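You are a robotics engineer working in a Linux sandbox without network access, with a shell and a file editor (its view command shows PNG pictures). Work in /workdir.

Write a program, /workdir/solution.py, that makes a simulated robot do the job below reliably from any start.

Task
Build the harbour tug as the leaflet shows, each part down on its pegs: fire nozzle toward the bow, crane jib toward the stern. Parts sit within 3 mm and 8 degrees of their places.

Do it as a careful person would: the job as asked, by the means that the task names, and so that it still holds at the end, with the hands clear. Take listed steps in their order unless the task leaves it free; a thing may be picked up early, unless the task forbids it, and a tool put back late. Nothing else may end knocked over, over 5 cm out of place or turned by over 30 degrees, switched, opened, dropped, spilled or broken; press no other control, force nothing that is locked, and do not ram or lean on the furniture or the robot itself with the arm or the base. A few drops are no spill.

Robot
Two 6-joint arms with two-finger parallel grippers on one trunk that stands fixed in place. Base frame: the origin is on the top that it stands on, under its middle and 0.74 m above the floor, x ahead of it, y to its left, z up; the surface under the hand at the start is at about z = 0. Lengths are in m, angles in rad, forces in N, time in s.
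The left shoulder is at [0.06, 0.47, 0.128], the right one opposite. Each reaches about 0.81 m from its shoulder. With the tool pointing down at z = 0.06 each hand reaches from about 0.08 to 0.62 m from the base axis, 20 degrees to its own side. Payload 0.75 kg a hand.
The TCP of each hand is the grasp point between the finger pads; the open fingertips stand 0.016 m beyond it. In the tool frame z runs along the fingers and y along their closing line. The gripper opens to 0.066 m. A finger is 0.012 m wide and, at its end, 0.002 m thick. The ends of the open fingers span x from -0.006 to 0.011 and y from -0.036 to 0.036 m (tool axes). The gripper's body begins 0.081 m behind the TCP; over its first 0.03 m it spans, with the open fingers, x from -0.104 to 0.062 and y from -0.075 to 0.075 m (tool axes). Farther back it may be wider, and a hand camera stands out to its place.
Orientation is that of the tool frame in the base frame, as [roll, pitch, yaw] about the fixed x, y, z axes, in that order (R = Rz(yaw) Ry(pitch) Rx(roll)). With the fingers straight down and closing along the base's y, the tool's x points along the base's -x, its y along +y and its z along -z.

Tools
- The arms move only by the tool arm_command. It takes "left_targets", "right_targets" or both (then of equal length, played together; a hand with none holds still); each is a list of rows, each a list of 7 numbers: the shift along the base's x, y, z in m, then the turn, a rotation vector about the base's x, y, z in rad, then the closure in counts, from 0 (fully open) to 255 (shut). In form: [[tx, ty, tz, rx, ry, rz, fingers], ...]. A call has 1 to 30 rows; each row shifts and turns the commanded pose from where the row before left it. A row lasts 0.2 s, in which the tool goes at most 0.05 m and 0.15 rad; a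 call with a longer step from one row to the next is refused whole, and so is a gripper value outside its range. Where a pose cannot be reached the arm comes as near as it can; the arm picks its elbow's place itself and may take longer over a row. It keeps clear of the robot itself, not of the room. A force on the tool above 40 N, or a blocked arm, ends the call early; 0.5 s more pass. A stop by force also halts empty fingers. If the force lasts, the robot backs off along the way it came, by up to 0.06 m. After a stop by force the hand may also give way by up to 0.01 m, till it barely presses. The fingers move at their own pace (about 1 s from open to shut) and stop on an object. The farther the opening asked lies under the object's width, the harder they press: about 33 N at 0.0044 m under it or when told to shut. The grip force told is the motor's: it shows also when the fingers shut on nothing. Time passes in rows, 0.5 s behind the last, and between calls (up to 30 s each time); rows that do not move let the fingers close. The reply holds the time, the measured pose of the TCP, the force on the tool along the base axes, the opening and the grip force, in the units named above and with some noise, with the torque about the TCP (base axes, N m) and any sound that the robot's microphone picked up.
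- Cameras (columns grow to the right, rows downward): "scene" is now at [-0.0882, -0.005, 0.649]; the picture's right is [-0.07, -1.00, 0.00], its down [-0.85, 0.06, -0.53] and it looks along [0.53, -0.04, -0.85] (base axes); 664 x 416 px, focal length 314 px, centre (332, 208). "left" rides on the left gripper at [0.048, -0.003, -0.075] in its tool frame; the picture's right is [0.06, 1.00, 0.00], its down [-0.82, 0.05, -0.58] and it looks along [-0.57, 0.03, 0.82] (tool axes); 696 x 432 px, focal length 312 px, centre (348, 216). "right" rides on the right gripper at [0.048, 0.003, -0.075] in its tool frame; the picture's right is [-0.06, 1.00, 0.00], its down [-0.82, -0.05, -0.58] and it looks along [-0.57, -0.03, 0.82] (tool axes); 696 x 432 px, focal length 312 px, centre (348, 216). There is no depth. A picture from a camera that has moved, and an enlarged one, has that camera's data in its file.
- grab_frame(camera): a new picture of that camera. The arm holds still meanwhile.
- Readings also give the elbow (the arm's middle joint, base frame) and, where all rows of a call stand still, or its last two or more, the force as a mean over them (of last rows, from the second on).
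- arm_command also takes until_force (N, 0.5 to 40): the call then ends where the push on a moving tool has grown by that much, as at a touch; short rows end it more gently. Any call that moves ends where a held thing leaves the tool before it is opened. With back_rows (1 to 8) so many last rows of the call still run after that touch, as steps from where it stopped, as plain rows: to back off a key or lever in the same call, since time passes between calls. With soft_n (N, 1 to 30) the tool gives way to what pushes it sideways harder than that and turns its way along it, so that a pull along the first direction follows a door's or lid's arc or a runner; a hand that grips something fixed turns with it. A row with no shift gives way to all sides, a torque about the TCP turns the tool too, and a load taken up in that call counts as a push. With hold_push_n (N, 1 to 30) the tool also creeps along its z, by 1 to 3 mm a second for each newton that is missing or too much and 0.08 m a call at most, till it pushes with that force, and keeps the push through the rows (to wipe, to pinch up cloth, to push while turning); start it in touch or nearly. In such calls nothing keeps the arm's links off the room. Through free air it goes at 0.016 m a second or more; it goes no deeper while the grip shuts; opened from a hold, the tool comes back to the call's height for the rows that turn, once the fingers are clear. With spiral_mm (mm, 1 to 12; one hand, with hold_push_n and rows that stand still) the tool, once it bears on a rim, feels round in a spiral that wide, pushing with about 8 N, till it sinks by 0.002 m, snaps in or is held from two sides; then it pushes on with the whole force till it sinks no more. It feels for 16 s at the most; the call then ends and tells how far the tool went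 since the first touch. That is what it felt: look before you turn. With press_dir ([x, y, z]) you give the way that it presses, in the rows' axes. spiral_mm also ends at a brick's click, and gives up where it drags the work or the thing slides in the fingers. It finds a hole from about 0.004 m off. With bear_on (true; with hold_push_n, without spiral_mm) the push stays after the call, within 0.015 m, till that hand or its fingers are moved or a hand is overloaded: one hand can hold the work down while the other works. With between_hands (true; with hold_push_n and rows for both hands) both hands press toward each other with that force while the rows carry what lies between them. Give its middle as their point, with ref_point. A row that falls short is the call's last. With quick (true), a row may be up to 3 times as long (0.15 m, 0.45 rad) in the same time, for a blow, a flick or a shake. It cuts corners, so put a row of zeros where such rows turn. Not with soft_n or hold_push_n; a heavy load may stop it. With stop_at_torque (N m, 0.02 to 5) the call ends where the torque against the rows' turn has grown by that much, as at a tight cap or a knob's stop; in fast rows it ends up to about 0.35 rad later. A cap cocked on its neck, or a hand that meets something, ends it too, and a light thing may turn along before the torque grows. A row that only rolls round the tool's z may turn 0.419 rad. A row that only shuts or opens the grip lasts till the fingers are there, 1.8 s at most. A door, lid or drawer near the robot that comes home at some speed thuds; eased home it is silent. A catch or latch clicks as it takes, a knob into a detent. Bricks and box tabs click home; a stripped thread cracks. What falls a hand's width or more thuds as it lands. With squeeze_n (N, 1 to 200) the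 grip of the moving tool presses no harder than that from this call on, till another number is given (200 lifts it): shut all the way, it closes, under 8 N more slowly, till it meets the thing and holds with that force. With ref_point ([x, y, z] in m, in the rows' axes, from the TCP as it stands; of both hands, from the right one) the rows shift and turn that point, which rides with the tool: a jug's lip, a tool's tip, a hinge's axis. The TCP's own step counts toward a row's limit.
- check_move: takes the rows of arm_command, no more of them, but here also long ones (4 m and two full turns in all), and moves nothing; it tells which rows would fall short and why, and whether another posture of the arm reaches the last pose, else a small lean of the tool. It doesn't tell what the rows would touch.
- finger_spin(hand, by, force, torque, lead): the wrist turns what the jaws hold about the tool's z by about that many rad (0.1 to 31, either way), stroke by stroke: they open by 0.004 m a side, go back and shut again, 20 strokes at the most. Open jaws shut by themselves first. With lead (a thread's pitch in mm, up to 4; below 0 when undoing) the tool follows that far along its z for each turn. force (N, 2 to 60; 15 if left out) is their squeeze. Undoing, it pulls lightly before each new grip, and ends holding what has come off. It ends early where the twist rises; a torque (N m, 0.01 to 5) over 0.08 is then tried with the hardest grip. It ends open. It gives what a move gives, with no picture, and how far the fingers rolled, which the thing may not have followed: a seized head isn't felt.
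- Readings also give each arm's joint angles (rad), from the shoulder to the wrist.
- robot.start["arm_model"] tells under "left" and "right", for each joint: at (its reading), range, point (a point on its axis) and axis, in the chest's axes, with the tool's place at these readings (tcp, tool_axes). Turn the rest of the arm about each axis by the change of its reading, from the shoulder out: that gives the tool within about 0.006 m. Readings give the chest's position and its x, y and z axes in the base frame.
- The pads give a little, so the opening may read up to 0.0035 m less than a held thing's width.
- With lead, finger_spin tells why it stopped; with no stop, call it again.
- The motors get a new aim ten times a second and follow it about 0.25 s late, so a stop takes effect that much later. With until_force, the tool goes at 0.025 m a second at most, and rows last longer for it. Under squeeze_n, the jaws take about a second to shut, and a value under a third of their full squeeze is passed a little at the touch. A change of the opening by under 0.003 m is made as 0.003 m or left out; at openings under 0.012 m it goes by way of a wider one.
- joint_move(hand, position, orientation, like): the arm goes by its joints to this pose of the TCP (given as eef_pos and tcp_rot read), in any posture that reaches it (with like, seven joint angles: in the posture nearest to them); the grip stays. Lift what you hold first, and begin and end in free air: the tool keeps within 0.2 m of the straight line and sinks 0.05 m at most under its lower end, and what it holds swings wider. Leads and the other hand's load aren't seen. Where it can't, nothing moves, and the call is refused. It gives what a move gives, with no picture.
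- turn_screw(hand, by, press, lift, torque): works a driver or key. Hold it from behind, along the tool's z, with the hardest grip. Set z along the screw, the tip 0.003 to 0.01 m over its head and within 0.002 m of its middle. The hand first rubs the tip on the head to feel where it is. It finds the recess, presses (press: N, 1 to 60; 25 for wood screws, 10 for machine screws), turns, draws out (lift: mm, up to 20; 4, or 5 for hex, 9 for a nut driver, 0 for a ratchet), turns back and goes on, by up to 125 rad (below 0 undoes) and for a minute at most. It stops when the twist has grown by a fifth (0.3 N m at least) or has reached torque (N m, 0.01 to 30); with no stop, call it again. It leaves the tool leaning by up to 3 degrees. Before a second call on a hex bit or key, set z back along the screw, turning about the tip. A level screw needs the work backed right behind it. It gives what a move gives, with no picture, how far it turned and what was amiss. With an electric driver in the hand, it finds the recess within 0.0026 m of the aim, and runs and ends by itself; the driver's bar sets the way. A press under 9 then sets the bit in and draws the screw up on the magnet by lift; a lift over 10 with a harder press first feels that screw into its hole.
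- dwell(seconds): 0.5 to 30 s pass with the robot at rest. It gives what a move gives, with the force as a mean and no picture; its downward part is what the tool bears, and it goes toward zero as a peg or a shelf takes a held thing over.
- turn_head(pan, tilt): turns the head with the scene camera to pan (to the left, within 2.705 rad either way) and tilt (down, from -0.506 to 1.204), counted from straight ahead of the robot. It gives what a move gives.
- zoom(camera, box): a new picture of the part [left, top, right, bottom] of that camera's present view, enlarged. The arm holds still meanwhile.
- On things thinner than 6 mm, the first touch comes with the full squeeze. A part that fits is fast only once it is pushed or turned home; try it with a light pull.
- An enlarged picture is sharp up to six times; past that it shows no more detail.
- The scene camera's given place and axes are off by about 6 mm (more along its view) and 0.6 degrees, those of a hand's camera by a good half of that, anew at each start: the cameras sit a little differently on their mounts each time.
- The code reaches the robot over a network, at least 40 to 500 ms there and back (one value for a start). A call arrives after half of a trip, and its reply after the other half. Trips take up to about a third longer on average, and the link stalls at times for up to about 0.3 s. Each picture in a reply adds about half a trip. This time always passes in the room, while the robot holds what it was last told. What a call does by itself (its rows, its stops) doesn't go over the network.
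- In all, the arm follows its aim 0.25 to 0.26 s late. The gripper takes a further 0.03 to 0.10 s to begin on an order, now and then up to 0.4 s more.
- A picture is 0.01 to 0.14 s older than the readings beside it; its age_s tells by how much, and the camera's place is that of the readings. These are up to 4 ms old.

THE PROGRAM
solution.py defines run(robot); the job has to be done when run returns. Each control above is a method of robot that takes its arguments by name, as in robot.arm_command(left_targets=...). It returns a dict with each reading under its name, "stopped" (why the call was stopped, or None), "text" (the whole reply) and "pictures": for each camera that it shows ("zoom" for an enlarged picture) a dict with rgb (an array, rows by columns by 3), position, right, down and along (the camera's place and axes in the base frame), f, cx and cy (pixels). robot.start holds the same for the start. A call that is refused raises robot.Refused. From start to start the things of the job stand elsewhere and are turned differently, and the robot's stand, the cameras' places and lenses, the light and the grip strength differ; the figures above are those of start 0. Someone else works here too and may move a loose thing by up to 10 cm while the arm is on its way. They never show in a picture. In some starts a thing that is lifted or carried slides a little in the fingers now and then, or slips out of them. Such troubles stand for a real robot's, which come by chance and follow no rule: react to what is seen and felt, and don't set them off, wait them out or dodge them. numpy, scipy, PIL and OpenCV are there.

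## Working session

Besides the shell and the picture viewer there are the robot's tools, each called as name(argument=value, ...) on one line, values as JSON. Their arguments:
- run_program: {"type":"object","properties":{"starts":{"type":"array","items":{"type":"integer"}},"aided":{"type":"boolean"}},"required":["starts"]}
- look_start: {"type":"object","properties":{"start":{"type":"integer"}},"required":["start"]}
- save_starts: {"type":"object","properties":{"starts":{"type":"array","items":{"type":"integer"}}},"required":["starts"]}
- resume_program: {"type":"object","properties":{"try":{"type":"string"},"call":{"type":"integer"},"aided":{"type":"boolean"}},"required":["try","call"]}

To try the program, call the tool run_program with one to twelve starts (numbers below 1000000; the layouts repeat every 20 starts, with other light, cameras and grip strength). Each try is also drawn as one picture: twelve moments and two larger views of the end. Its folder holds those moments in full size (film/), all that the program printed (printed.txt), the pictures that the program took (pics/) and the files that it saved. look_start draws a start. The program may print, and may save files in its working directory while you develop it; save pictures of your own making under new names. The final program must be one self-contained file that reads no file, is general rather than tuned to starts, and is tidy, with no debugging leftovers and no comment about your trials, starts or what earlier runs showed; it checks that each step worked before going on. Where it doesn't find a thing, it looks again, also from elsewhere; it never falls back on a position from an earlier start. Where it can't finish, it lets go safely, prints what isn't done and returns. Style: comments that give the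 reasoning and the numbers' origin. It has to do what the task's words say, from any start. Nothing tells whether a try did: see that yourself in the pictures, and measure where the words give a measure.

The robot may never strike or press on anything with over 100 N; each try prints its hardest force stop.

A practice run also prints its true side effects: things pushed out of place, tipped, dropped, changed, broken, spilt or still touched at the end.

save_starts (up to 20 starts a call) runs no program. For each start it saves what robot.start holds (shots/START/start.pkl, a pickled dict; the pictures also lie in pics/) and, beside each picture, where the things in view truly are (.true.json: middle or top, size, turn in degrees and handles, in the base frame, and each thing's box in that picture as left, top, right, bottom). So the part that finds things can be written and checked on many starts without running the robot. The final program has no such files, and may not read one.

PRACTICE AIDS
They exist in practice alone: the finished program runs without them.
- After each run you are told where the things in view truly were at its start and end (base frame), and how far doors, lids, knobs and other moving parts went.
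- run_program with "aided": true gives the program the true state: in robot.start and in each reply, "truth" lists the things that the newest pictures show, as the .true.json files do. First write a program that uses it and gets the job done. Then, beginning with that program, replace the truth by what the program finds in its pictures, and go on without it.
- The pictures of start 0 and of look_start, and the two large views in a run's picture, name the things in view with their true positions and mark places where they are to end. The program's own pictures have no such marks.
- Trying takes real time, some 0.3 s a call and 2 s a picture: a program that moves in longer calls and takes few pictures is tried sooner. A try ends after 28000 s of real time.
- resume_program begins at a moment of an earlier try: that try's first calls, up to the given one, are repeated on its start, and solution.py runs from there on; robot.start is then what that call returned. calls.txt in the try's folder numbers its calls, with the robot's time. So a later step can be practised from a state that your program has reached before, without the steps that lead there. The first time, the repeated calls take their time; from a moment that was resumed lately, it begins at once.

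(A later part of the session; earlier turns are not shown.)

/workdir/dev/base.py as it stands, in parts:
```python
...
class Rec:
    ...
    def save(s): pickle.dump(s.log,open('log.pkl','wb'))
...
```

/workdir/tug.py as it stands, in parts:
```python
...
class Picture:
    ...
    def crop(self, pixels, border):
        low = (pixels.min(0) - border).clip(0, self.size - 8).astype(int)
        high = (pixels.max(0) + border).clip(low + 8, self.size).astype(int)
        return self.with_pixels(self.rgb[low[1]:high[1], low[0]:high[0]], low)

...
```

run_program(starts=[200,201,202,203,204,205,206,207,208,209,210,211])

```text
start 200: the program ran to its end; ended at 1170 s after 1048 calls; force stops 0; side effects: none; picture: runs/031_start200/film.png
truly, at the start (base frame, m): tug hull middle [0.201, -0.052, 0.037], turned -103.0 degrees; deckhouse middle [0.417, 0.39, 0.017], turned -70.0 degrees; towing winch middle [0.273, -0.347, 0.015], turned 118.0 degrees; towing post middle [0.199, 0.285, 0.014], turned -139.0 degrees; deck hatch middle [0.373, -0.239, 0.006], turned 98.0 degrees; anchor windlass middle [0.227, 0.231, 0.012], turned -41.0 degrees; capstan middle [0.358, -0.392, 0.011], turned -45.0 degrees; bollard middle [0.22, 0.411, 0.01], turned -146.0 degrees; bollard middle [0.423, -0.163, 0.01], turned 164.0 degrees; life raft middle [0.105, -0.34, 0.011], turned -79.0 degrees; life raft middle [0.398, 0.215, 0.011], turned 126.0 degrees; lifeboat middle [0.303, -0.417, 0.012], turned 125.0 degrees; crane post middle [0.047, 0.095, 0.022], turned 138.0 degrees; crane jib middle [0.295, 0.425, 0.012], turned 39.0 degrees; smoke stack middle [0.28, 0.185, 0.02], turned 48.0 degrees; smoke stack middle [0.349, -0.311, 0.02], turned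 -131.0 degrees
truly, at the end (base frame, m): tug hull middle [0.202, -0.052, 0.037], turned -103.0 degrees; deckhouse middle [0.195, -0.081, 0.083], turned -103.0 degrees; towing winch middle [0.218, 0.016, 0.081], turned -103.0 degrees; towing post middle [0.228, 0.059, 0.08], turned -103.0 degrees; deck hatch middle [0.238, 0.102, 0.072], turned 77.0 degrees; anchor windlass middle [0.172, -0.178, 0.078], turned 77.0 degrees; capstan middle [0.164, -0.215, 0.077], turned -113.0 degrees; bollard middle [0.277, 0.074, 0.076], turned -103.0 degrees; bollard middle [0.191, 0.095, 0.076], turned 77.0 degrees; life raft middle [0.242, -0.092, 0.077], turned 77.0 degrees; life raft middle [0.148, -0.07, 0.077], turned 77.0 degrees; lifeboat middle [0.171, 0.027, 0.078], turned 77.0 degrees; crane post middle [0.262, -0.005, 0.088], turned -103.0 degrees; crane jib middle [0.267, 0.013, 0.114], turned -103.0 degrees; smoke stack middle [0.192, -0.029, 0.112], turned 77.0 degrees; smoke stack middle [0.221, -0.036, 0.112], turned -103.0 degrees
The tug is built.

start 201: the program ran to its end; ended at 1268 s after 747 calls; force stops 0; side effects: none; picture: runs/031_start201/film.png
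truly, at the start (base frame, m): tug hull middle [0.328, -0.045, 0.037], turned -89.0 degrees; deckhouse middle [0.39, 0.325, 0.017], turned 125.0 degrees; towing winch middle [0.257, -0.328, 0.015], turned 81.0 degrees; towing post middle [0.491, -0.007, 0.014], turned 165.0 degrees; deck hatch middle [0.385, -0.363, 0.006], turned 130.0 degrees; anchor windlass middle [0.132, -0.051, 0.012], turned -53.0 degrees; capstan middle [0.348, -0.437, 0.011], turned -44.0 degrees; bollard middle [0.248, 0.379, 0.01], turned -143.0 degrees; bollard middle [0.178, -0.405, 0.01], turned 60.0 degrees; life raft middle [0.39, -0.278, 0.011], turned -14.0 degrees; life raft middle [0.272, 0.21, 0.011], turned -72.0 degrees; lifeboat middle [0.327, -0.269, 0.012], turned -174.0 degrees; crane post middle [0.205, 0.253, 0.022], turned 97.0 degrees; crane jib middle [0.496, 0.439, 0.012], turned -131.0 degrees; smoke stack middle [0.115, 0.2, 0.02], turned 2.0 degrees; smoke stack middle [0.433, -0.363, 0.02], turned -86.0 degrees
truly, at the end (base frame, m): tug hull middle [0.329, -0.044, 0.037], turned -89.0 degrees; deckhouse middle [0.33, -0.073, 0.083], turned -89.0 degrees; towing winch middle [0.328, 0.026, 0.081], turned -89.0 degrees; towing post middle [0.328, 0.07, 0.08], turned 91.0 degrees; deck hatch middle [0.327, 0.114, 0.072], turned -89.0 degrees; anchor windlass middle [0.332, -0.173, 0.078], turned 91.0 degrees; capstan middle [0.332, -0.212, 0.077], turned -148.0 degrees; bollard middle [0.371, 0.097, 0.076], turned 91.0 degrees; bollard middle [0.283, 0.096, 0.076], turned -89.0 degrees; life raft middle [0.378, -0.073, 0.077], turned 91.0 degrees; life raft middle [0.282, -0.075, 0.077], turned -89.0 degrees; lifeboat middle [0.28, 0.025, 0.078], turned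 -89.0 degrees; crane post middle [0.376, 0.017, 0.088], turned -89.0 degrees; crane jib middle [0.376, 0.035, 0.114], turned -89.0 degrees; smoke stack middle [0.314, -0.024, 0.112], turned -89.0 degrees; smoke stack middle [0.345, -0.023, 0.112], turned 91.0 degrees
The tug is built.

start 202: the program ran to its end; ended at 1152 s after 923 calls; force stops 0; side effects: none; picture: runs/031_start202/film.png
truly, at the start (base frame, m): tug hull middle [0.251, -0.04, 0.037], turned -90.0 degrees; deckhouse middle [0.337, 0.322, 0.017], turned -178.0 degrees; towing winch middle [0.412, -0.271, 0.015], turned 12.0 degrees; towing post middle [0.179, 0.326, 0.014], turned -152.0 degrees; deck hatch middle [0.144, -0.201, 0.006], turned 89.0 degrees; anchor windlass middle [0.27, 0.406, 0.012], turned 106.0 degrees; capstan middle [0.104, -0.275, 0.011], turned 113.0 degrees; bollard middle [0.379, 0.044, 0.01], turned -99.0 degrees; bollard middle [0.425, -0.33, 0.01], turned 171.0 degrees; life raft middle [0.436, -0.493, 0.011], turned 55.0 degrees; life raft middle [0.048, 0.203, 0.011], turned 125.0 degrees; lifeboat middle [0.435, -0.129, 0.012], turned -170.0 degrees; crane post middle [0.351, 0.084, 0.022], turned 77.0 degrees; crane jib middle [0.353, 0.406, 0.012], turned 161.0 degrees; smoke stack middle [0.111, 0.114, 0.02], turned -135.0 degrees; smoke stack middle [0.377, -0.459, 0.02], turned 59.0 degrees
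truly, at the end (base frame, m): tug hull middle [0.251, -0.041, 0.037], turned -90.0 degrees; deckhouse middle [0.251, -0.07, 0.083], turned -90.0 degrees; towing winch middle [0.251, 0.03, 0.081], turned 90.0 degrees; towing post middle [0.251, 0.074, 0.08], turned -90.0 degrees; deck hatch middle [0.251, 0.118, 0.072], turned -90.0 degrees; anchor windlass middle [0.251, -0.171, 0.078], turned -90.0 degrees; capstan middle [0.251, -0.208, 0.077], turned -68.0 degrees; bollard middle [0.295, 0.1, 0.076], turned 90.0 degrees; bollard middle [0.207, 0.099, 0.076], turned 90.0 degrees; life raft middle [0.299, -0.071, 0.077], turned -90.0 degrees; life raft middle [0.203, -0.071, 0.077], turned -90.0 degrees; lifeboat middle [0.203, 0.03, 0.078], turned -90.0 degrees; crane post middle [0.3, 0.019, 0.088], turned -90.0 degrees; crane jib middle [0.299, 0.037, 0.114], turned -90.0 degrees; smoke stack middle [0.236, -0.021, 0.112], turned -90.0 degrees; smoke stack middle [0.266, -0.02, 0.112], turned -90.0 degrees
The tug is built.

start 203: the program ran to its end; ended at 1078 s after 759 calls; force stops 0; side effects: none; picture: runs/031_start203/film.png
truly, at the start (base frame, m): tug hull middle [0.297, -0.041, 0.037], turned -91.0 degrees; deckhouse middle [0.456, 0.304, 0.017], turned -103.0 degrees; towing winch middle [0.257, -0.531, 0.015], turned -30.0 degrees; towing post middle [0.181, 0.209, 0.014], turned -110.0 degrees; deck hatch middle [0.171, -0.249, 0.006], turned 141.0 degrees; anchor windlass middle [0.431, 0.012, 0.012], turned 0.0 degrees; capstan middle [0.144, -0.34, 0.011], turned -118.0 degrees; bollard middle [0.31, 0.289, 0.01], turned 172.0 degrees; bollard middle [0.326, -0.377, 0.01], turned -140.0 degrees; life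 raft middle [0.327, -0.543, 0.011], turned -55.0 degrees; life raft middle [0.25, 0.429, 0.011], turned -28.0 degrees; lifeboat middle [0.419, -0.463, 0.012], turned 158.0 degrees; crane post middle [0.117, 0.095, 0.022], turned -131.0 degrees; crane jib middle [0.464, 0.085, 0.012], turned -152.0 degrees; smoke stack middle [0.443, 0.418, 0.02], turned -42.0 degrees; smoke stack middle [0.479, -0.13, 0.02], turned -134.0 degrees
truly, at the end (base frame, m): tug hull middle [0.297, -0.041, 0.037], turned -91.0 degrees; deckhouse middle [0.297, -0.07, 0.083], turned -91.0 degrees; towing winch middle [0.298, 0.029, 0.081], turned 89.0 degrees; towing post middle [0.299, 0.074, 0.08], turned 89.0 degrees; deck hatch middle [0.3, 0.117, 0.072], turned -91.0 degrees; anchor windlass middle [0.295, -0.171, 0.078], turned 89.0 degrees; capstan middle [0.294, -0.208, 0.077], turned 94.0 degrees; bollard middle [0.343, 0.099, 0.076], turned -91.0 degrees; bollard middle [0.255, 0.1, 0.076], turned 89.0 degrees; life raft middle [0.345, -0.071, 0.077], turned 89.0 degrees; life raft middle [0.249, -0.07, 0.077], turned 89.0 degrees; lifeboat middle [0.25, 0.03, 0.078], turned 89.0 degrees; crane post middle [0.346, 0.019, 0.088], turned -91.0 degrees; crane jib middle [0.347, 0.037, 0.114], turned -91.0 degrees; smoke stack middle [0.283, -0.02, 0.112], turned -91.0 degrees; smoke stack middle [0.313, -0.02, 0.112], turned -90.0 degrees
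The tug is built.

start 204: the program ran to its end; ended at 1362 s after 1446 calls; force stops 0; side effects: none; picture: runs/031_start204/film.png
truly, at the start (base frame, m): tug hull middle [0.307, -0.164, 0.037], turned 91.0 degrees; deckhouse middle [0.399, 0.163, 0.017], turned -69.0 degrees; towing winch middle [0.383, -0.456, 0.015], turned -70.0 degrees; towing post middle [0.473, -0.041, 0.014], turned 99.0 degrees; deck hatch middle [0.548, -0.16, 0.006], turned -158.0 degrees; anchor windlass middle [0.29, 0.306, 0.012], turned -46.0 degrees; capstan middle [0.17, -0.279, 0.011], turned 159.0 degrees; bollard middle [0.431, 0.051, 0.01], turned -153.0 degrees; bollard middle [0.493, -0.158, 0.01], turned -117.0 degrees; life raft middle [0.3, -0.496, 0.011], turned -169.0 degrees; life raft middle [0.4, 0.268, 0.011], turned -140.0 degrees; lifeboat middle [0.18, -0.541, 0.012], turned 75.0 degrees; crane post middle [0.181, -0.071, 0.022], turned -85.0 degrees; crane jib middle [0.278, 0.237, 0.012], turned 175.0 degrees; smoke stack middle [0.492, -0.091, 0.02], turned 168.0 degrees; smoke stack middle [0.109, -0.164, 0.02], turned -175.0 degrees
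truly, at the end (base frame, m): tug hull middle [0.307, -0.164, 0.037], turned 91.0 degrees; deckhouse middle [0.307, -0.134, 0.083], turned 91.0 degrees; towing winch middle [0.308, -0.234, 0.081], turned -89.0 degrees; towing post middle [0.309, -0.278, 0.08], turned 91.0 degrees; deck hatch middle [0.309, -0.322, 0.072], turned -89.0 degrees; anchor windlass middle [0.306, -0.035, 0.078], turned -89.0 degrees; capstan middle [0.305, 0.004, 0.077], turned -72.0 degrees; bollard middle [0.353, -0.303, 0.076], turned -89.0 degrees; bollard middle [0.265, -0.305, 0.076], turned -90.0 degrees; life raft middle [0.259, -0.135, 0.077], turned 91.0 degrees; life raft middle [0.355, -0.134, 0.077], turned -89.0 degrees; lifeboat middle [0.356, -0.233, 0.078], turned -89.0 degrees; crane post middle [0.26, -0.225, 0.088], turned -89.0 degrees; crane jib middle [0.26, -0.243, 0.114], turned 91.0 degrees; smoke stack middle [0.323, -0.183, 0.112], turned 91.0 degrees; smoke stack middle [0.293, -0.184, 0.112], turned -89.0 degrees
Setback: the right arm was stopped: out of reach.
The tug is built.

start 205: the program ran to its end; ended at 1192 s after 872 calls; force stops 0; side effects: none; picture: runs/031_start205/film.png
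truly, at the start (base frame, m): tug hull middle [0.257, -0.025, 0.037], turned -88.0 degrees; deckhouse middle [0.338, 0.287, 0.017], turned -122.0 degrees; towing winch middle [0.11, -0.182, 0.015], turned -145.0 degrees; towing post middle [0.124, 0.092, 0.014], turned 34.0 degrees; deck hatch middle [0.049, -0.147, 0.006], turned -17.0 degrees; anchor windlass middle [0.371, -0.053, 0.012], turned 100.0 degrees; capstan middle [0.266, -0.512, 0.011], turned 124.0 degrees; bollard middle [0.15, 0.036, 0.01], turned 33.0 degrees; bollard middle [0.089, 0.004, 0.01], turned 86.0 degrees; life raft middle [0.252, -0.384, 0.011], turned 86.0 degrees; life raft middle [0.246, 0.329, 0.011], turned -102.0 degrees; lifeboat middle [0.279, -0.444, 0.012], turned -22.0 degrees; crane post middle [0.274, 0.42, 0.022], turned 49.0 degrees; crane jib middle [0.43, -0.003, 0.012], turned -101.0 degrees; smoke stack middle [0.139, 0.357, 0.02], turned 85.0 degrees; smoke stack middle [0.324, -0.302, 0.02], turned 144.0 degrees
truly, at the end (base frame, m): tug hull middle [0.257, -0.026, 0.037], turned -88.0 degrees; deckhouse middle [0.258, -0.055, 0.083], turned -88.0 degrees; towing winch middle [0.254, 0.044, 0.081], turned 92.0 degrees; towing post middle [0.253, 0.088, 0.08], turned -88.0 degrees; deck hatch middle [0.252, 0.132, 0.072], turned -88.0 degrees; anchor windlass middle [0.261, -0.155, 0.078], turned -88.0 degrees; capstan middle [0.262, -0.194, 0.077], turned 42.0 degrees; bollard middle [0.296, 0.116, 0.076], turned -88.0 degrees; bollard middle [0.208, 0.113, 0.076], turned 92.0 degrees; life raft middle [0.306, -0.054, 0.077], turned -88.0 degrees; life raft middle [0.21, -0.057, 0.077], turned 92.0 degrees; lifeboat middle [0.207, 0.043, 0.078], turned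 -88.0 degrees; crane post middle [0.303, 0.036, 0.088], turned 92.0 degrees; crane jib middle [0.303, 0.055, 0.114], turned -88.0 degrees; smoke stack middle [0.241, -0.006, 0.112], turned -88.0 degrees; smoke stack middle [0.272, -0.005, 0.112], turned -88.0 degrees
Setback: the bollard is no longer there.
Setback: the radar can't be set in as it is held.
Setback: there is no room to grip the radar.
The tug is built.

start 206: the program ran to its end; ended at 1166 s after 782 calls; force stops 0; side effects: none; picture: runs/031_start206/film.png
truly, at the start (base frame, m): tug hull middle [0.249, -0.117, 0.037], turned -92.0 degrees; deckhouse middle [0.398, 0.092, 0.017], turned -76.0 degrees; towing winch middle [0.313, -0.441, 0.015], turned -110.0 degrees; towing post middle [0.174, 0.135, 0.014], turned -52.0 degrees; deck hatch middle [0.431, -0.543, 0.006], turned -158.0 degrees; anchor windlass middle [0.146, 0.045, 0.012], turned -18.0 degrees; capstan middle [0.289, -0.543, 0.011], turned -8.0 degrees; bollard middle [0.073, 0.05, 0.01], turned 176.0 degrees; bollard middle [0.115, -0.207, 0.01], turned 11.0 degrees; life raft middle [0.422, -0.135, 0.011], turned -177.0 degrees; life raft middle [0.242, 0.197, 0.011], turned 48.0 degrees; lifeboat middle [0.247, -0.506, 0.012], turned 76.0 degrees; crane post middle [0.107, -0.105, 0.022], turned 29.0 degrees; crane jib middle [0.332, 0.205, 0.012], turned -137.0 degrees; smoke stack middle [0.081, 0.345, 0.02], turned 48.0 degrees; smoke stack middle [0.436, -0.395, 0.02], turned 126.0 degrees
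truly, at the end (base frame, m): tug hull middle [0.25, -0.117, 0.037], turned -92.0 degrees; deckhouse middle [0.249, -0.147, 0.083], turned -92.0 degrees; towing winch middle [0.253, -0.048, 0.081], turned 88.0 degrees; towing post middle [0.254, -0.003, 0.08], turned -92.0 degrees; deck hatch middle [0.256, 0.04, 0.072], turned -92.0 degrees; anchor windlass middle [0.245, -0.247, 0.078], turned -92.0 degrees; capstan middle [0.244, -0.285, 0.077], turned -128.0 degrees; bollard middle [0.211, 0.024, 0.076], turned -92.0 degrees; bollard middle [0.299, 0.021, 0.076], turned -92.0 degrees; life raft middle [0.297, -0.149, 0.077], turned -92.0 degrees; life raft middle [0.201, -0.146, 0.077], turned 88.0 degrees; lifeboat middle [0.204, -0.045, 0.078], turned -92.0 degrees; crane post middle [0.3, -0.059, 0.088], turned -92.0 degrees; crane jib middle [0.301, -0.041, 0.114], turned -92.0 degrees; smoke stack middle [0.236, -0.097, 0.112], turned -92.0 degrees; smoke stack middle [0.266, -0.097, 0.112], turned -92.0 degrees
The tug is built.

start 207: the program ran to its end; ended at 1154 s after 865 calls; force stops 0; side effects: none; picture: runs/031_start207/film.png
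truly, at the start (base frame, m): tug hull middle [0.249, 0.004, 0.037], turned -88.0 degrees; deckhouse middle [0.31, 0.338, 0.017], turned 108.0 degrees; towing winch middle [0.322, -0.462, 0.015], turned -134.0 degrees; towing post middle [0.383, 0.373, 0.014], turned 3.0 degrees; deck hatch middle [0.36, -0.047, 0.006], turned -97.0 degrees; anchor windlass middle [0.405, 0.008, 0.012], turned 2.0 degrees; capstan middle [0.229, -0.229, 0.011], turned -119.0 degrees; bollard middle [0.389, 0.237, 0.01], turned -37.0 degrees; bollard middle [0.283, -0.341, 0.01], turned -99.0 degrees; life raft middle [0.076, -0.27, 0.011], turned -122.0 degrees; life raft middle [0.214, 0.32, 0.011], turned -115.0 degrees; lifeboat middle [0.421, -0.356, 0.012], turned 124.0 degrees; crane post middle [0.372, 0.185, 0.022], turned 160.0 degrees; crane jib middle [0.441, 0.138, 0.012], turned 68.0 degrees; smoke stack middle [0.394, 0.303, 0.02], turned 55.0 degrees; smoke stack middle [-0.003, -0.085, 0.02], turned -5.0 degrees
truly, at the end (base frame, m): tug hull middle [0.25, 0.005, 0.037], turned -88.0 degrees; deckhouse middle [0.251, -0.025, 0.083], turned -88.0 degrees; towing winch middle [0.247, 0.075, 0.081], turned 93.0 degrees; towing post middle [0.245, 0.119, 0.08], turned 92.0 degrees; deck hatch middle [0.244, 0.162, 0.072], turned 92.0 degrees; anchor windlass middle [0.254, -0.125, 0.078], turned 92.0 degrees; capstan middle [0.256, -0.163, 0.077], turned -132.0 degrees; bollard middle [0.288, 0.146, 0.076], turned -88.0 degrees; bollard middle [0.2, 0.143, 0.076], turned -88.0 degrees; life raft middle [0.298, -0.024, 0.077], turned 92.0 degrees; life raft middle [0.203, -0.027, 0.077], turned 92.0 degrees; lifeboat middle [0.199, 0.073, 0.078], turned -88.0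 degrees; crane post middle [0.295, 0.066, 0.088], turned -88.0 degrees; crane jib middle [0.294, 0.085, 0.114], turned -88.0 degrees; smoke stack middle [0.264, 0.026, 0.112], turned 92.0 degrees; smoke stack middle [0.234, 0.025, 0.112], turned -88.0 degrees
Setback: the capstan is no longer there.
The tug is built.

start 208: the program ran to its end; ended at 1112 s after 869 calls; force stops 0; side effects: none; picture: runs/031_start208/film.png
truly, at the start (base frame, m): tug hull middle [0.256, 0.07, 0.037], turned -89.0 degrees; deckhouse middle [0.425, 0.297, 0.017], turned -84.0 degrees; towing winch middle [0.126, -0.278, 0.015], turned 129.0 degrees; towing post middle [0.188, 0.343, 0.014], turned -58.0 degrees; deck hatch middle [0.185, -0.406, 0.006], turned -73.0 degrees; anchor windlass middle [0.315, 0.41, 0.012], turned 3.0 degrees; capstan middle [0.259, -0.197, 0.011], turned -120.0 degrees; bollard middle [0.11, 0.16, 0.01], turned -9.0 degrees; bollard middle [0.407, -0.448, 0.01], turned 133.0 degrees; life raft middle [0.136, -0.055, 0.011], turned -137.0 degrees; life raft middle [0.38, 0.14, 0.011], turned -175.0 degrees; lifeboat middle [0.046, -0.308, 0.012], turned 62.0 degrees; crane post middle [0.12, 0.345, 0.022], turned 174.0 degrees; crane jib middle [0.381, 0.437, 0.012], turned -105.0 degrees; smoke stack middle [0.271, 0.297, 0.02], turned -161.0 degrees; smoke stack middle [0.331, -0.293, 0.02], turned -14.0 degrees
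truly, at the end (base frame, m): tug hull middle [0.257, 0.073, 0.037], turned -89.0 degrees; deckhouse middle [0.257, 0.044, 0.083], turned -90.0 degrees; towing winch middle [0.256, 0.143, 0.081], turned -90.0 degrees; towing post middle [0.256, 0.187, 0.08], turned -90.0 degrees; deck hatch middle [0.255, 0.232, 0.072], turned -89.0 degrees; anchor windlass middle [0.258, -0.057, 0.078], turned 91.0 degrees; capstan middle [0.258, -0.095, 0.077], turned 53.0 degrees; bollard middle [0.299, 0.214, 0.076], turned -89.0 degrees; bollard middle [0.212, 0.213, 0.076], turned -89.0 degrees; life raft middle [0.209, 0.043, 0.077], turned 91.0 degrees; life raft middle [0.305, 0.044, 0.077], turned -89.0 degrees; lifeboat middle [0.208, 0.143, 0.078], turned -90.0 degrees; crane post middle [0.304, 0.133, 0.088], turned -90.0 degrees; crane jib middle [0.305, 0.151, 0.114], turned -90.0 degrees; smoke stack middle [0.272, 0.094, 0.112], turned -89.0 degrees; smoke stack middle [0.242, 0.093, 0.112], turned 90.0 degrees
Setback: the bollard is no longer there.
The tug is built.

start 209: the program ran to its end; ended at 1216 s after 883 calls; force stops 0; side effects: none; picture: runs/031_start209/film.png
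truly, at the start (base frame, m): tug hull middle [0.309, -0.169, 0.037], turned -94.0 degrees; deckhouse middle [0.31, 0.19, 0.017], turned -10.0 degrees; towing winch middle [0.466, -0.368, 0.015], turned -45.0 degrees; towing post middle [0.203, 0.277, 0.014], turned 76.0 degrees; deck hatch middle [0.471, -0.243, 0.006], turned 110.0 degrees; anchor windlass middle [0.043, 0.087, 0.012], turned -11.0 degrees; capstan middle [0.26, -0.448, 0.011], turned -124.0 degrees; bollard middle [0.172, 0.086, 0.01], turned 172.0 degrees; bollard middle [0.46, -0.584, 0.01], turned 94.0 degrees; life raft middle [0.261, -0.393, 0.011], turned 61.0 degrees; life raft middle [0.248, 0.063, 0.011], turned -115.0 degrees; lifeboat middle [0.165, -0.247, 0.012], turned -168.0 degrees; crane post middle [0.453, -0.069, 0.022], turned 68.0 degrees; crane jib middle [0.335, 0.334, 0.012], turned -15.0 degrees; smoke stack middle [0.402, 0.077, 0.02], turned -157.0 degrees; smoke stack middle [0.362, -0.5, 0.02], turned 18.0 degrees
truly, at the end (base frame, m): tug hull middle [0.309, -0.169, 0.037], turned -94.0 degrees; deckhouse middle [0.307, -0.199, 0.083], turned -94.0 degrees; towing winch middle [0.314, -0.099, 0.081], turned 86.0 degrees; towing post middle [0.318, -0.055, 0.08], turned -94.0 degrees; deck hatch middle [0.321, -0.011, 0.072], turned 86.0 degrees; anchor windlass middle [0.299, -0.298, 0.078], turned -94.0 degrees; capstan middle [0.297, -0.336, 0.077], turned 157.0 degrees; bollard middle [0.275, -0.026, 0.076], turned 86.0 degrees; bollard middle [0.363, -0.032, 0.076], turned -94.0 degrees; life raft middle [0.355, -0.202, 0.077], turned -94.0 degrees; life raft middle [0.259, -0.195, 0.077], turned 86.0 degrees; lifeboat middle [0.266, -0.095, 0.078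], turned -94.0 degrees; crane post middle [0.362, -0.112, 0.088], turned 86.0 degrees; crane jib middle [0.363, -0.094, 0.114], turned -94.0 degrees; smoke stack middle [0.295, -0.147, 0.112], turned -94.0 degrees; smoke stack middle [0.325, -0.15, 0.112], turned -94.0 degrees
Setback: the fingers haven't got the deck hatch by its sides.
Setback: the deck hatch is no longer there.
The tug is built.

start 210: the program ran to its end; ended at 1500 s after 803 calls; force stops 0; side effects: none; picture: runs/031_start210/film.png
truly, at the start (base frame, m): tug hull middle [0.302, -0.083, 0.037], turned -95.0 degrees; deckhouse middle [0.427, 0.251, 0.017], turned -96.0 degrees; towing winch middle [0.308, -0.497, 0.015], turned 79.0 degrees; towing post middle [0.505, 0.118, 0.014], turned 171.0 degrees; deck hatch middle [0.198, -0.333, 0.006], turned 91.0 degrees; anchor windlass middle [0.158, 0.136, 0.012], turned -149.0 degrees; capstan middle [0.366, -0.424, 0.011], turned -179.0 degrees; bollard middle [0.22, 0.312, 0.01], turned -146.0 degrees; bollard middle [0.222, -0.466, 0.01], turned -117.0 degrees; life raft middle [0.444, -0.142, 0.011], turned -165.0 degrees; life raft middle [0.493, 0.047, 0.011], turned -6.0 degrees; lifeboat middle [0.519, -0.06, 0.012], turned -163.0 degrees; crane post middle [0.408, 0.439, 0.022], turned -25.0 degrees; crane jib middle [0.446, 0.382, 0.012], turned -39.0 degrees; smoke stack middle [0.364, 0.268, 0.02], turned 52.0 degrees; smoke stack middle [0.42, -0.29, 0.02], turned -172.0 degrees
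truly, at the end (base frame, m): tug hull middle [0.303, -0.081, 0.037], turned -95.0 degrees; deckhouse middle [0.301, -0.111, 0.083], turned -95.0 degrees; towing winch middle [0.309, -0.011, 0.081], turned -95.0 degrees; towing post middle [0.313, 0.032, 0.08], turned 85.0 degrees; deck hatch middle [0.317, 0.076, 0.072], turned -95.0 degrees; anchor windlass middle [0.292, -0.211, 0.078], turned 85.0 degrees; capstan middle [0.288, -0.249, 0.077], turned 83.0 degrees; bollard middle [0.359, 0.054, 0.076], turned -95.0 degrees; bollard middle [0.271, 0.062, 0.076], turned 85.0 degrees; life raft middle [0.348, -0.115, 0.077], turned -95.0 degrees; life raft middle [0.253, -0.107, 0.077], turned -95.0 degrees; lifeboat middle [0.261, -0.007, 0.078], turned -95.0 degrees; crane post middle [0.356, -0.025, 0.088], turned -95.0 degrees; crane jib middle [0.358, -0.007, 0.114], turned -96.0 degrees; smoke stack middle [0.29, -0.06, 0.112], turned -95.0 degrees; smoke stack middle [0.32, -0.063, 0.112], turned 85.0 degrees
Setback: the bollard is no longer there.
The tug is built.

start 211: the program ran to its end; ended at 1636 s after 975 calls; force stops 0; side effects: none; picture: runs/031_start211/film.png
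truly, at the start (base frame, m): tug hull middle [0.297, -0.123, 0.037], turned -90.0 degrees; deckhouse middle [0.445, -0.051, 0.017], turned 80.0 degrees; towing winch middle [0.28, -0.505, 0.015], turned 84.0 degrees; towing post middle [0.227, 0.182, 0.014], turned 85.0 degrees; anchor windlass middle [0.303, 0.281, 0.012], turned 141.0 degrees; capstan middle [0.28, -0.392, 0.011], turned -63.0 degrees; bollard middle [0.497, 0.351, 0.01], turned 78.0 degrees; bollard middle [0.412, -0.509, 0.01], turned 17.0 degrees; life raft middle [0.467, -0.508, 0.011], turned -64.0 degrees; life raft middle [0.394, 0.042, 0.011], turned -179.0 degrees; lifeboat middle [0.465, -0.348, 0.012], turned -88.0 degrees; crane post middle [0.325, 0.16, 0.022], turned 158.0 degrees; crane jib middle [0.313, 0.22, 0.012], turned 163.0 degrees; smoke stack middle [0.2, -0.11, 0.02], turned 174.0 degrees; smoke stack middle [0.315, -0.618, 0.02], turned -127.0 degrees; fire nozzle middle [0.41, -0.393, 0.013], turned 100.0 degrees
truly, at the end (base frame, m): tug hull middle [0.298, -0.123, 0.037], turned -90.0 degrees; deckhouse middle [0.298, -0.153, 0.083], turned -90.0 degrees; towing winch middle [0.298, -0.053, 0.081], turned 90.0 degrees; towing post middle [0.298, -0.009, 0.08], turned 90.0 degrees; deck hatch middle [0.298, 0.035, 0.072], turned -90.0 degrees; anchor windlass middle [0.297, -0.253, 0.078], turned -90.0 degrees; capstan middle [0.297, -0.291, 0.077], turned -171.0 degrees; bollard middle [0.342, 0.017, 0.076], turned 90.0 degrees; bollard middle [0.254, 0.017, 0.076], turned 90.0 degrees; life raft middle [0.346, -0.153, 0.077], turned 90.0 degrees; life raft middle [0.25, -0.153, 0.077], turned 89.0 degrees; lifeboat middle [0.25, -0.053, 0.078], turned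 -91.0 degrees; crane post middle [0.346, -0.063, 0.088], turned 90.0 degrees; crane jib middle [0.346, -0.045, 0.114], turned -90.0 degrees; smoke stack middle [0.313, -0.103, 0.112], turned -90.0 degrees; smoke stack middle [0.283, -0.102, 0.112], turned 90.0 degrees
Setback: the bollard is no longer there.
Setback: the right arm was stopped: out of reach.
Setback: the smoke stack can't be set in as it is held.
The tug is built.
```

```bash
cd /workdir; cat dev/ends.py; ls runs/031_start200 runs/031_start200/film; ./py dev/ends.py 031
```

```text
"""ends.py prefix: the last hand picture of each run of a batch (the check of the radar)"""
import sys,glob; from PIL import Image, ImageDraw
fs=sorted(glob.glob(f'/workdir/runs/{sys.argv[1]}*')); W,H=464,288; S=Image.new('RGB',(W*4,H*((len(fs)+3)//4)))
for k,d in enumerate(fs):
    p=[f for f in sorted(glob.glob(d+'/pics/*.png'),key=lambda f:int(f.split('/')[-1].split('_')[0])) if 'zoom' not in f][-1]
    im=Image.open(p).convert('RGB').resize((W,H)); ImageDraw.Draw(im).text((4,4),d.split('/')[-1],fill='yellow'); S.paste(im,(k%4*W,k//4*H))
S.save('/tmp/a.png')
runs/031_start200:
calls.txt
film
film.png
pics
printed.txt
solution.py

runs/031_start200/film:
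00_0s.png
01_32s.png
02_87s.png
03_142s.png
04_189s.png
05_266s.png
06_413s.png
07_568s.png
08_701s.png
09_819s.png
10_1011s.png
11_1170s.png
```

View /tmp/a.png

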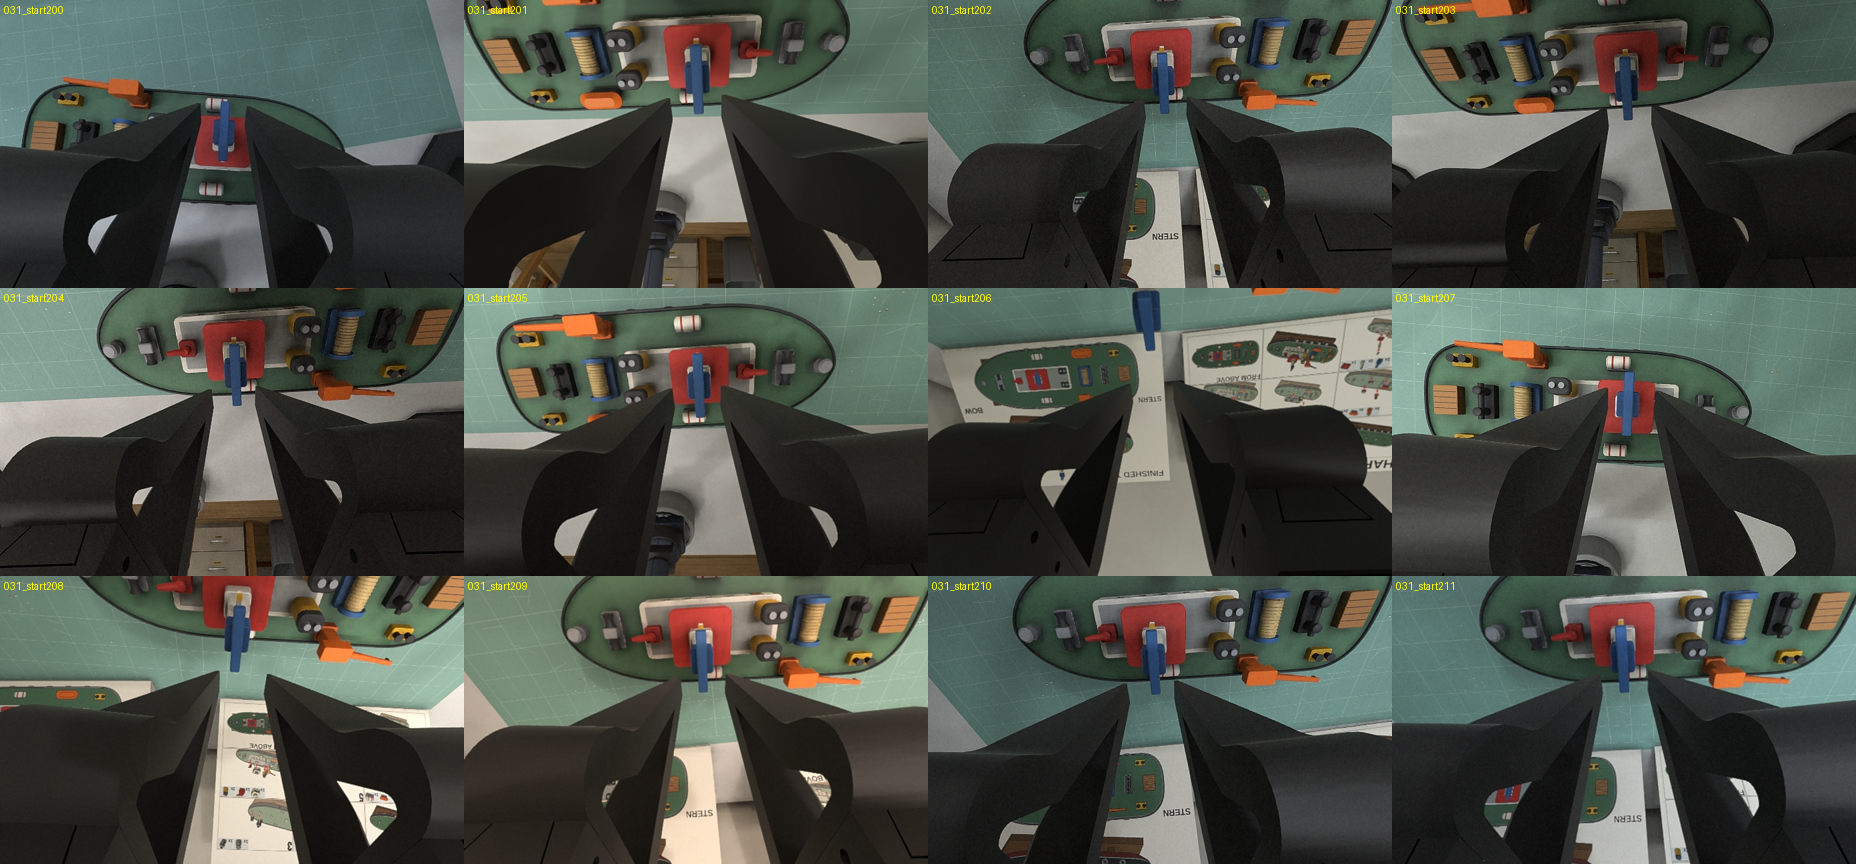

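View /workdir/runs/031_start206/film.png

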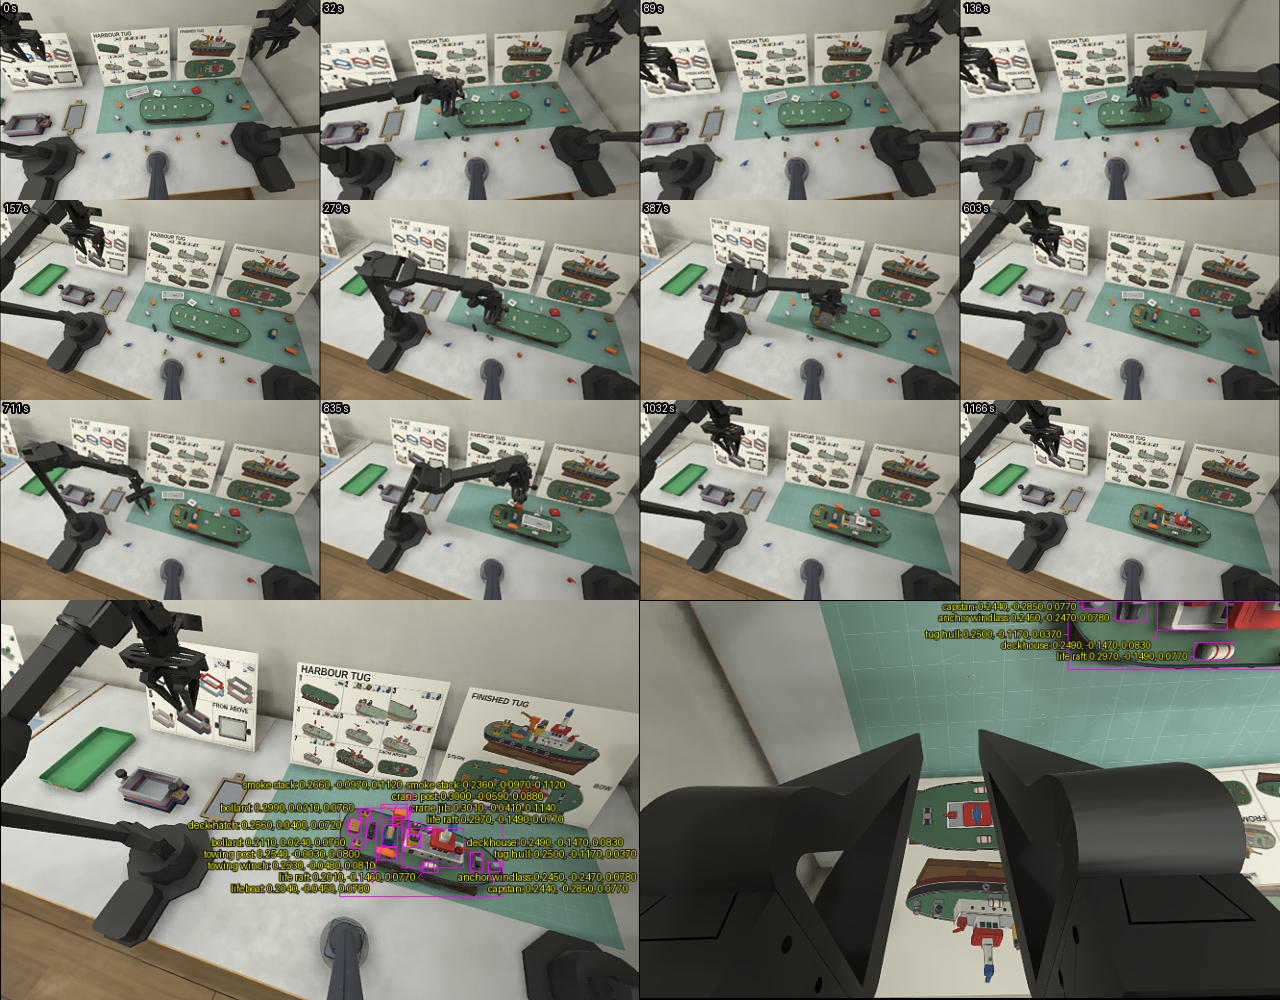

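```bash
cd /workdir; cat > dev/lastframes.py <<'EOF'
"""lastframes.py prefix: the tug in the last film frame of each run"""
import sys,glob,numpy as np; from PIL import Image, ImageDraw
import cv2
fs=sorted(glob.glob(f'/workdir/runs/{sys.argv[1]}*')); W,H=480,320; S=Image.new('RGB',(W*4,H*((len(fs)+3)//4)))
for k,d in enumerate(fs):
    im=Image.open(sorted(glob.glob(d+'/film/*.png'))[-1]).convert('RGB'); a=np.array(im).astype(int)
    if k==0: print(im.size)
    w,h=im.size
    red=((a[...,0]>1.9*a[...,1])&(a[...,0]>1.9*a[...,2])&(a[...,0]>70)&(abs(a[...,1]-a[...,2])<25)).astype(np.float32); red[:int(h*.5)]=0; red[:,:int(w*.45)]=0
    y,x=np.unravel_index(cv2.GaussianBlur(red,(0,0),w/130).argmax(),red.shape); r=w*0.14
    c=im.crop((x-r*1.15,y-r*0.667,x+r*0.85,y+r*0.667)).resize((W,H),Image.LANCZOS); ImageDraw.Draw(c).text((4,4),d.split('/')[-1],fill='yellow'); S.paste(c,(k%4*W,k//4*H))
S.save('/tmp/a.png')
EOF
./py dev/lastframes.py 031; cat runs/031_start200/printed.txt; ls runs/031_start200/pics | tail -5
```

```text
(640, 400)
The tug is built.
991_right.png
992_zoom.json
992_zoom.png
997_zoom.json
997_zoom.png
```

View /tmp/a.png

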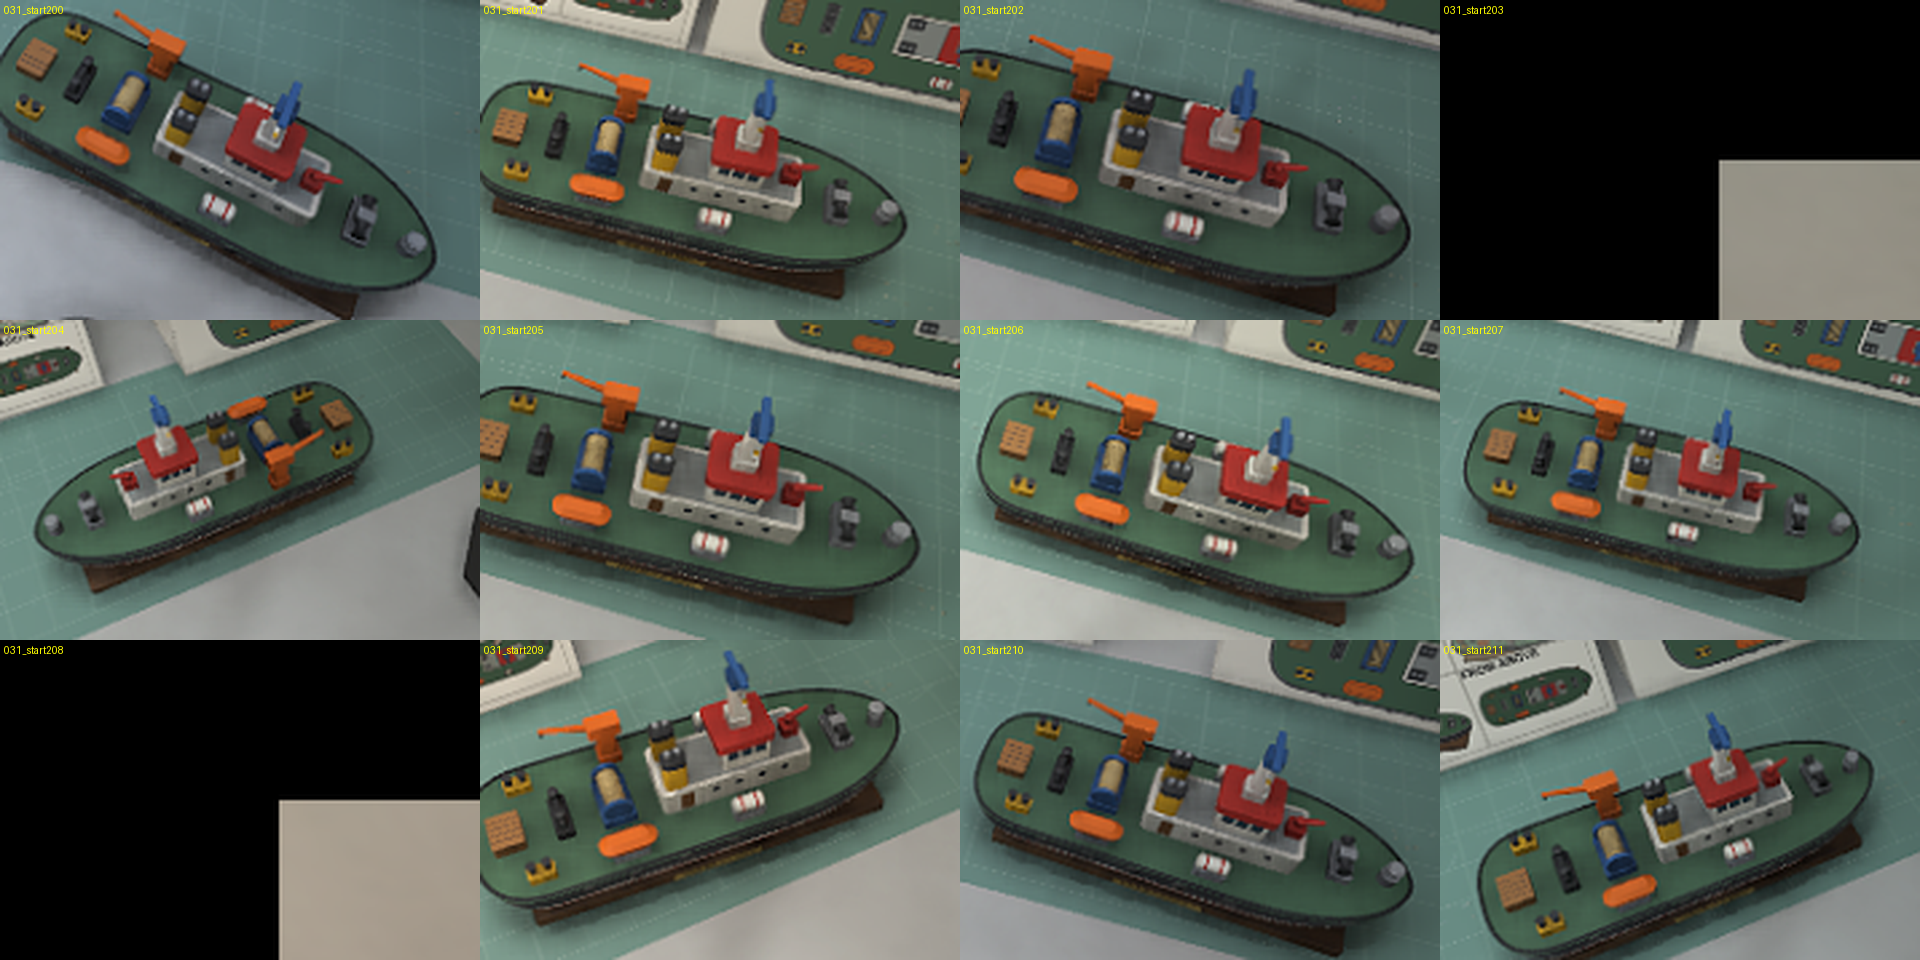

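```bash
cd /workdir; ./py - <<'EOF'
import glob; from PIL import Image
S=Image.new('RGB',(1920,600))
for k,n in enumerate((203,208)):
    S.paste(Image.open(sorted(glob.glob(f'/workdir/runs/031_start{n}/film/*.png'))[-1]).convert('RGB').resize((960,600),Image.LANCZOS),(960*k,0))
S.save('/tmp/b.png')
EOF
tail -n 2 runs/031_start2*/calls.txt | paste - - - - | cut -c1-140; ls shots/0; head -c 900 shots/0/pics/*scene*.true.json
```

```text
==> runs/031_start200/calls.txt <==	1047 1168.4 s arm_command	1048 1169.6 s arm_command	
==> runs/031_start201/calls.txt <==	746 1266.9 s arm_command	747 1268.3 s arm_command	
==> runs/031_start202/calls.txt <==	922 1150.8 s arm_command	923 1151.9 s arm_command	
==> runs/031_start203/calls.txt <==	758 1077.0 s arm_command	759 1078.2 s arm_command	
==> runs/031_start204/calls.txt <==	1445 1360.4 s arm_command	1446 1361.6 s arm_command	
==> runs/031_start205/calls.txt <==	871 1190.9 s arm_command	872 1192.2 s arm_command	
==> runs/031_start206/calls.txt <==	781 1164.0 s arm_command	782 1165.4 s arm_command	
==> runs/031_start207/calls.txt <==	864 1152.9 s arm_command	865 1154.1 s arm_command	
==> runs/031_start208/calls.txt <==	868 1110.6 s arm_command	869 1111.7 s arm_command	
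==> runs/031_start209/calls.txt <==	882 1215.2 s arm_command	883 1216.4 s arm_command	
==> runs/031_start210/calls.txt <==	802 1498.2 s arm_command	803 1499.8 s arm_command	
==> runs/031_start211/calls.txt <==	974 1634.8 s arm_command	975 1636.2 s arm_command	
pics
start.pkl
{"time_s": 0.0, "things": [{"name": "tug hull", "centre": [0.201, -0.052, 0.037], "size": [0.38, 0.132, 0.073], "yaw": -103.0, "tilt": 0, "foot_top_z": [0.0, 0.073], "box": [255, 199, 441, 281]}, {"name": "deckhouse", "centre": [0.417, 0.391, 0.017], "size": [0.13, 0.052, 0.033], "yaw": -70.0, "tilt": 0, "foot_top_z": [0.0, 0.033], "box": [133, 161, 193, 198]}, {"name": "towing winch", "centre": [0.273, -0.347, 0.015], "size": [0.028, 0.044, 0.03], "yaw": 118.0, "tilt": 0, "foot_top_z": [0.0, 0.03], "box": [456, 199, 480, 222]}, {"name": "towing post", "centre": [0.198, 0.285, 0.014], "size": [0.015, 0.038, 0.028], "yaw": -139.0, "tilt": 0, "foot_top_z": [0.0, 0.028], "box": [181, 249, 203, 267]}, {"name": "deck hatch", "centre": [0.373, -0.239, 0.006], "size": [0.026, 0.032, 0.012], "yaw": 98.0, "tilt": 0, "foot_top_z": [0.0, 0.012], "box": [406, 173, 421, 187]}, {"name": "anchor windla
```

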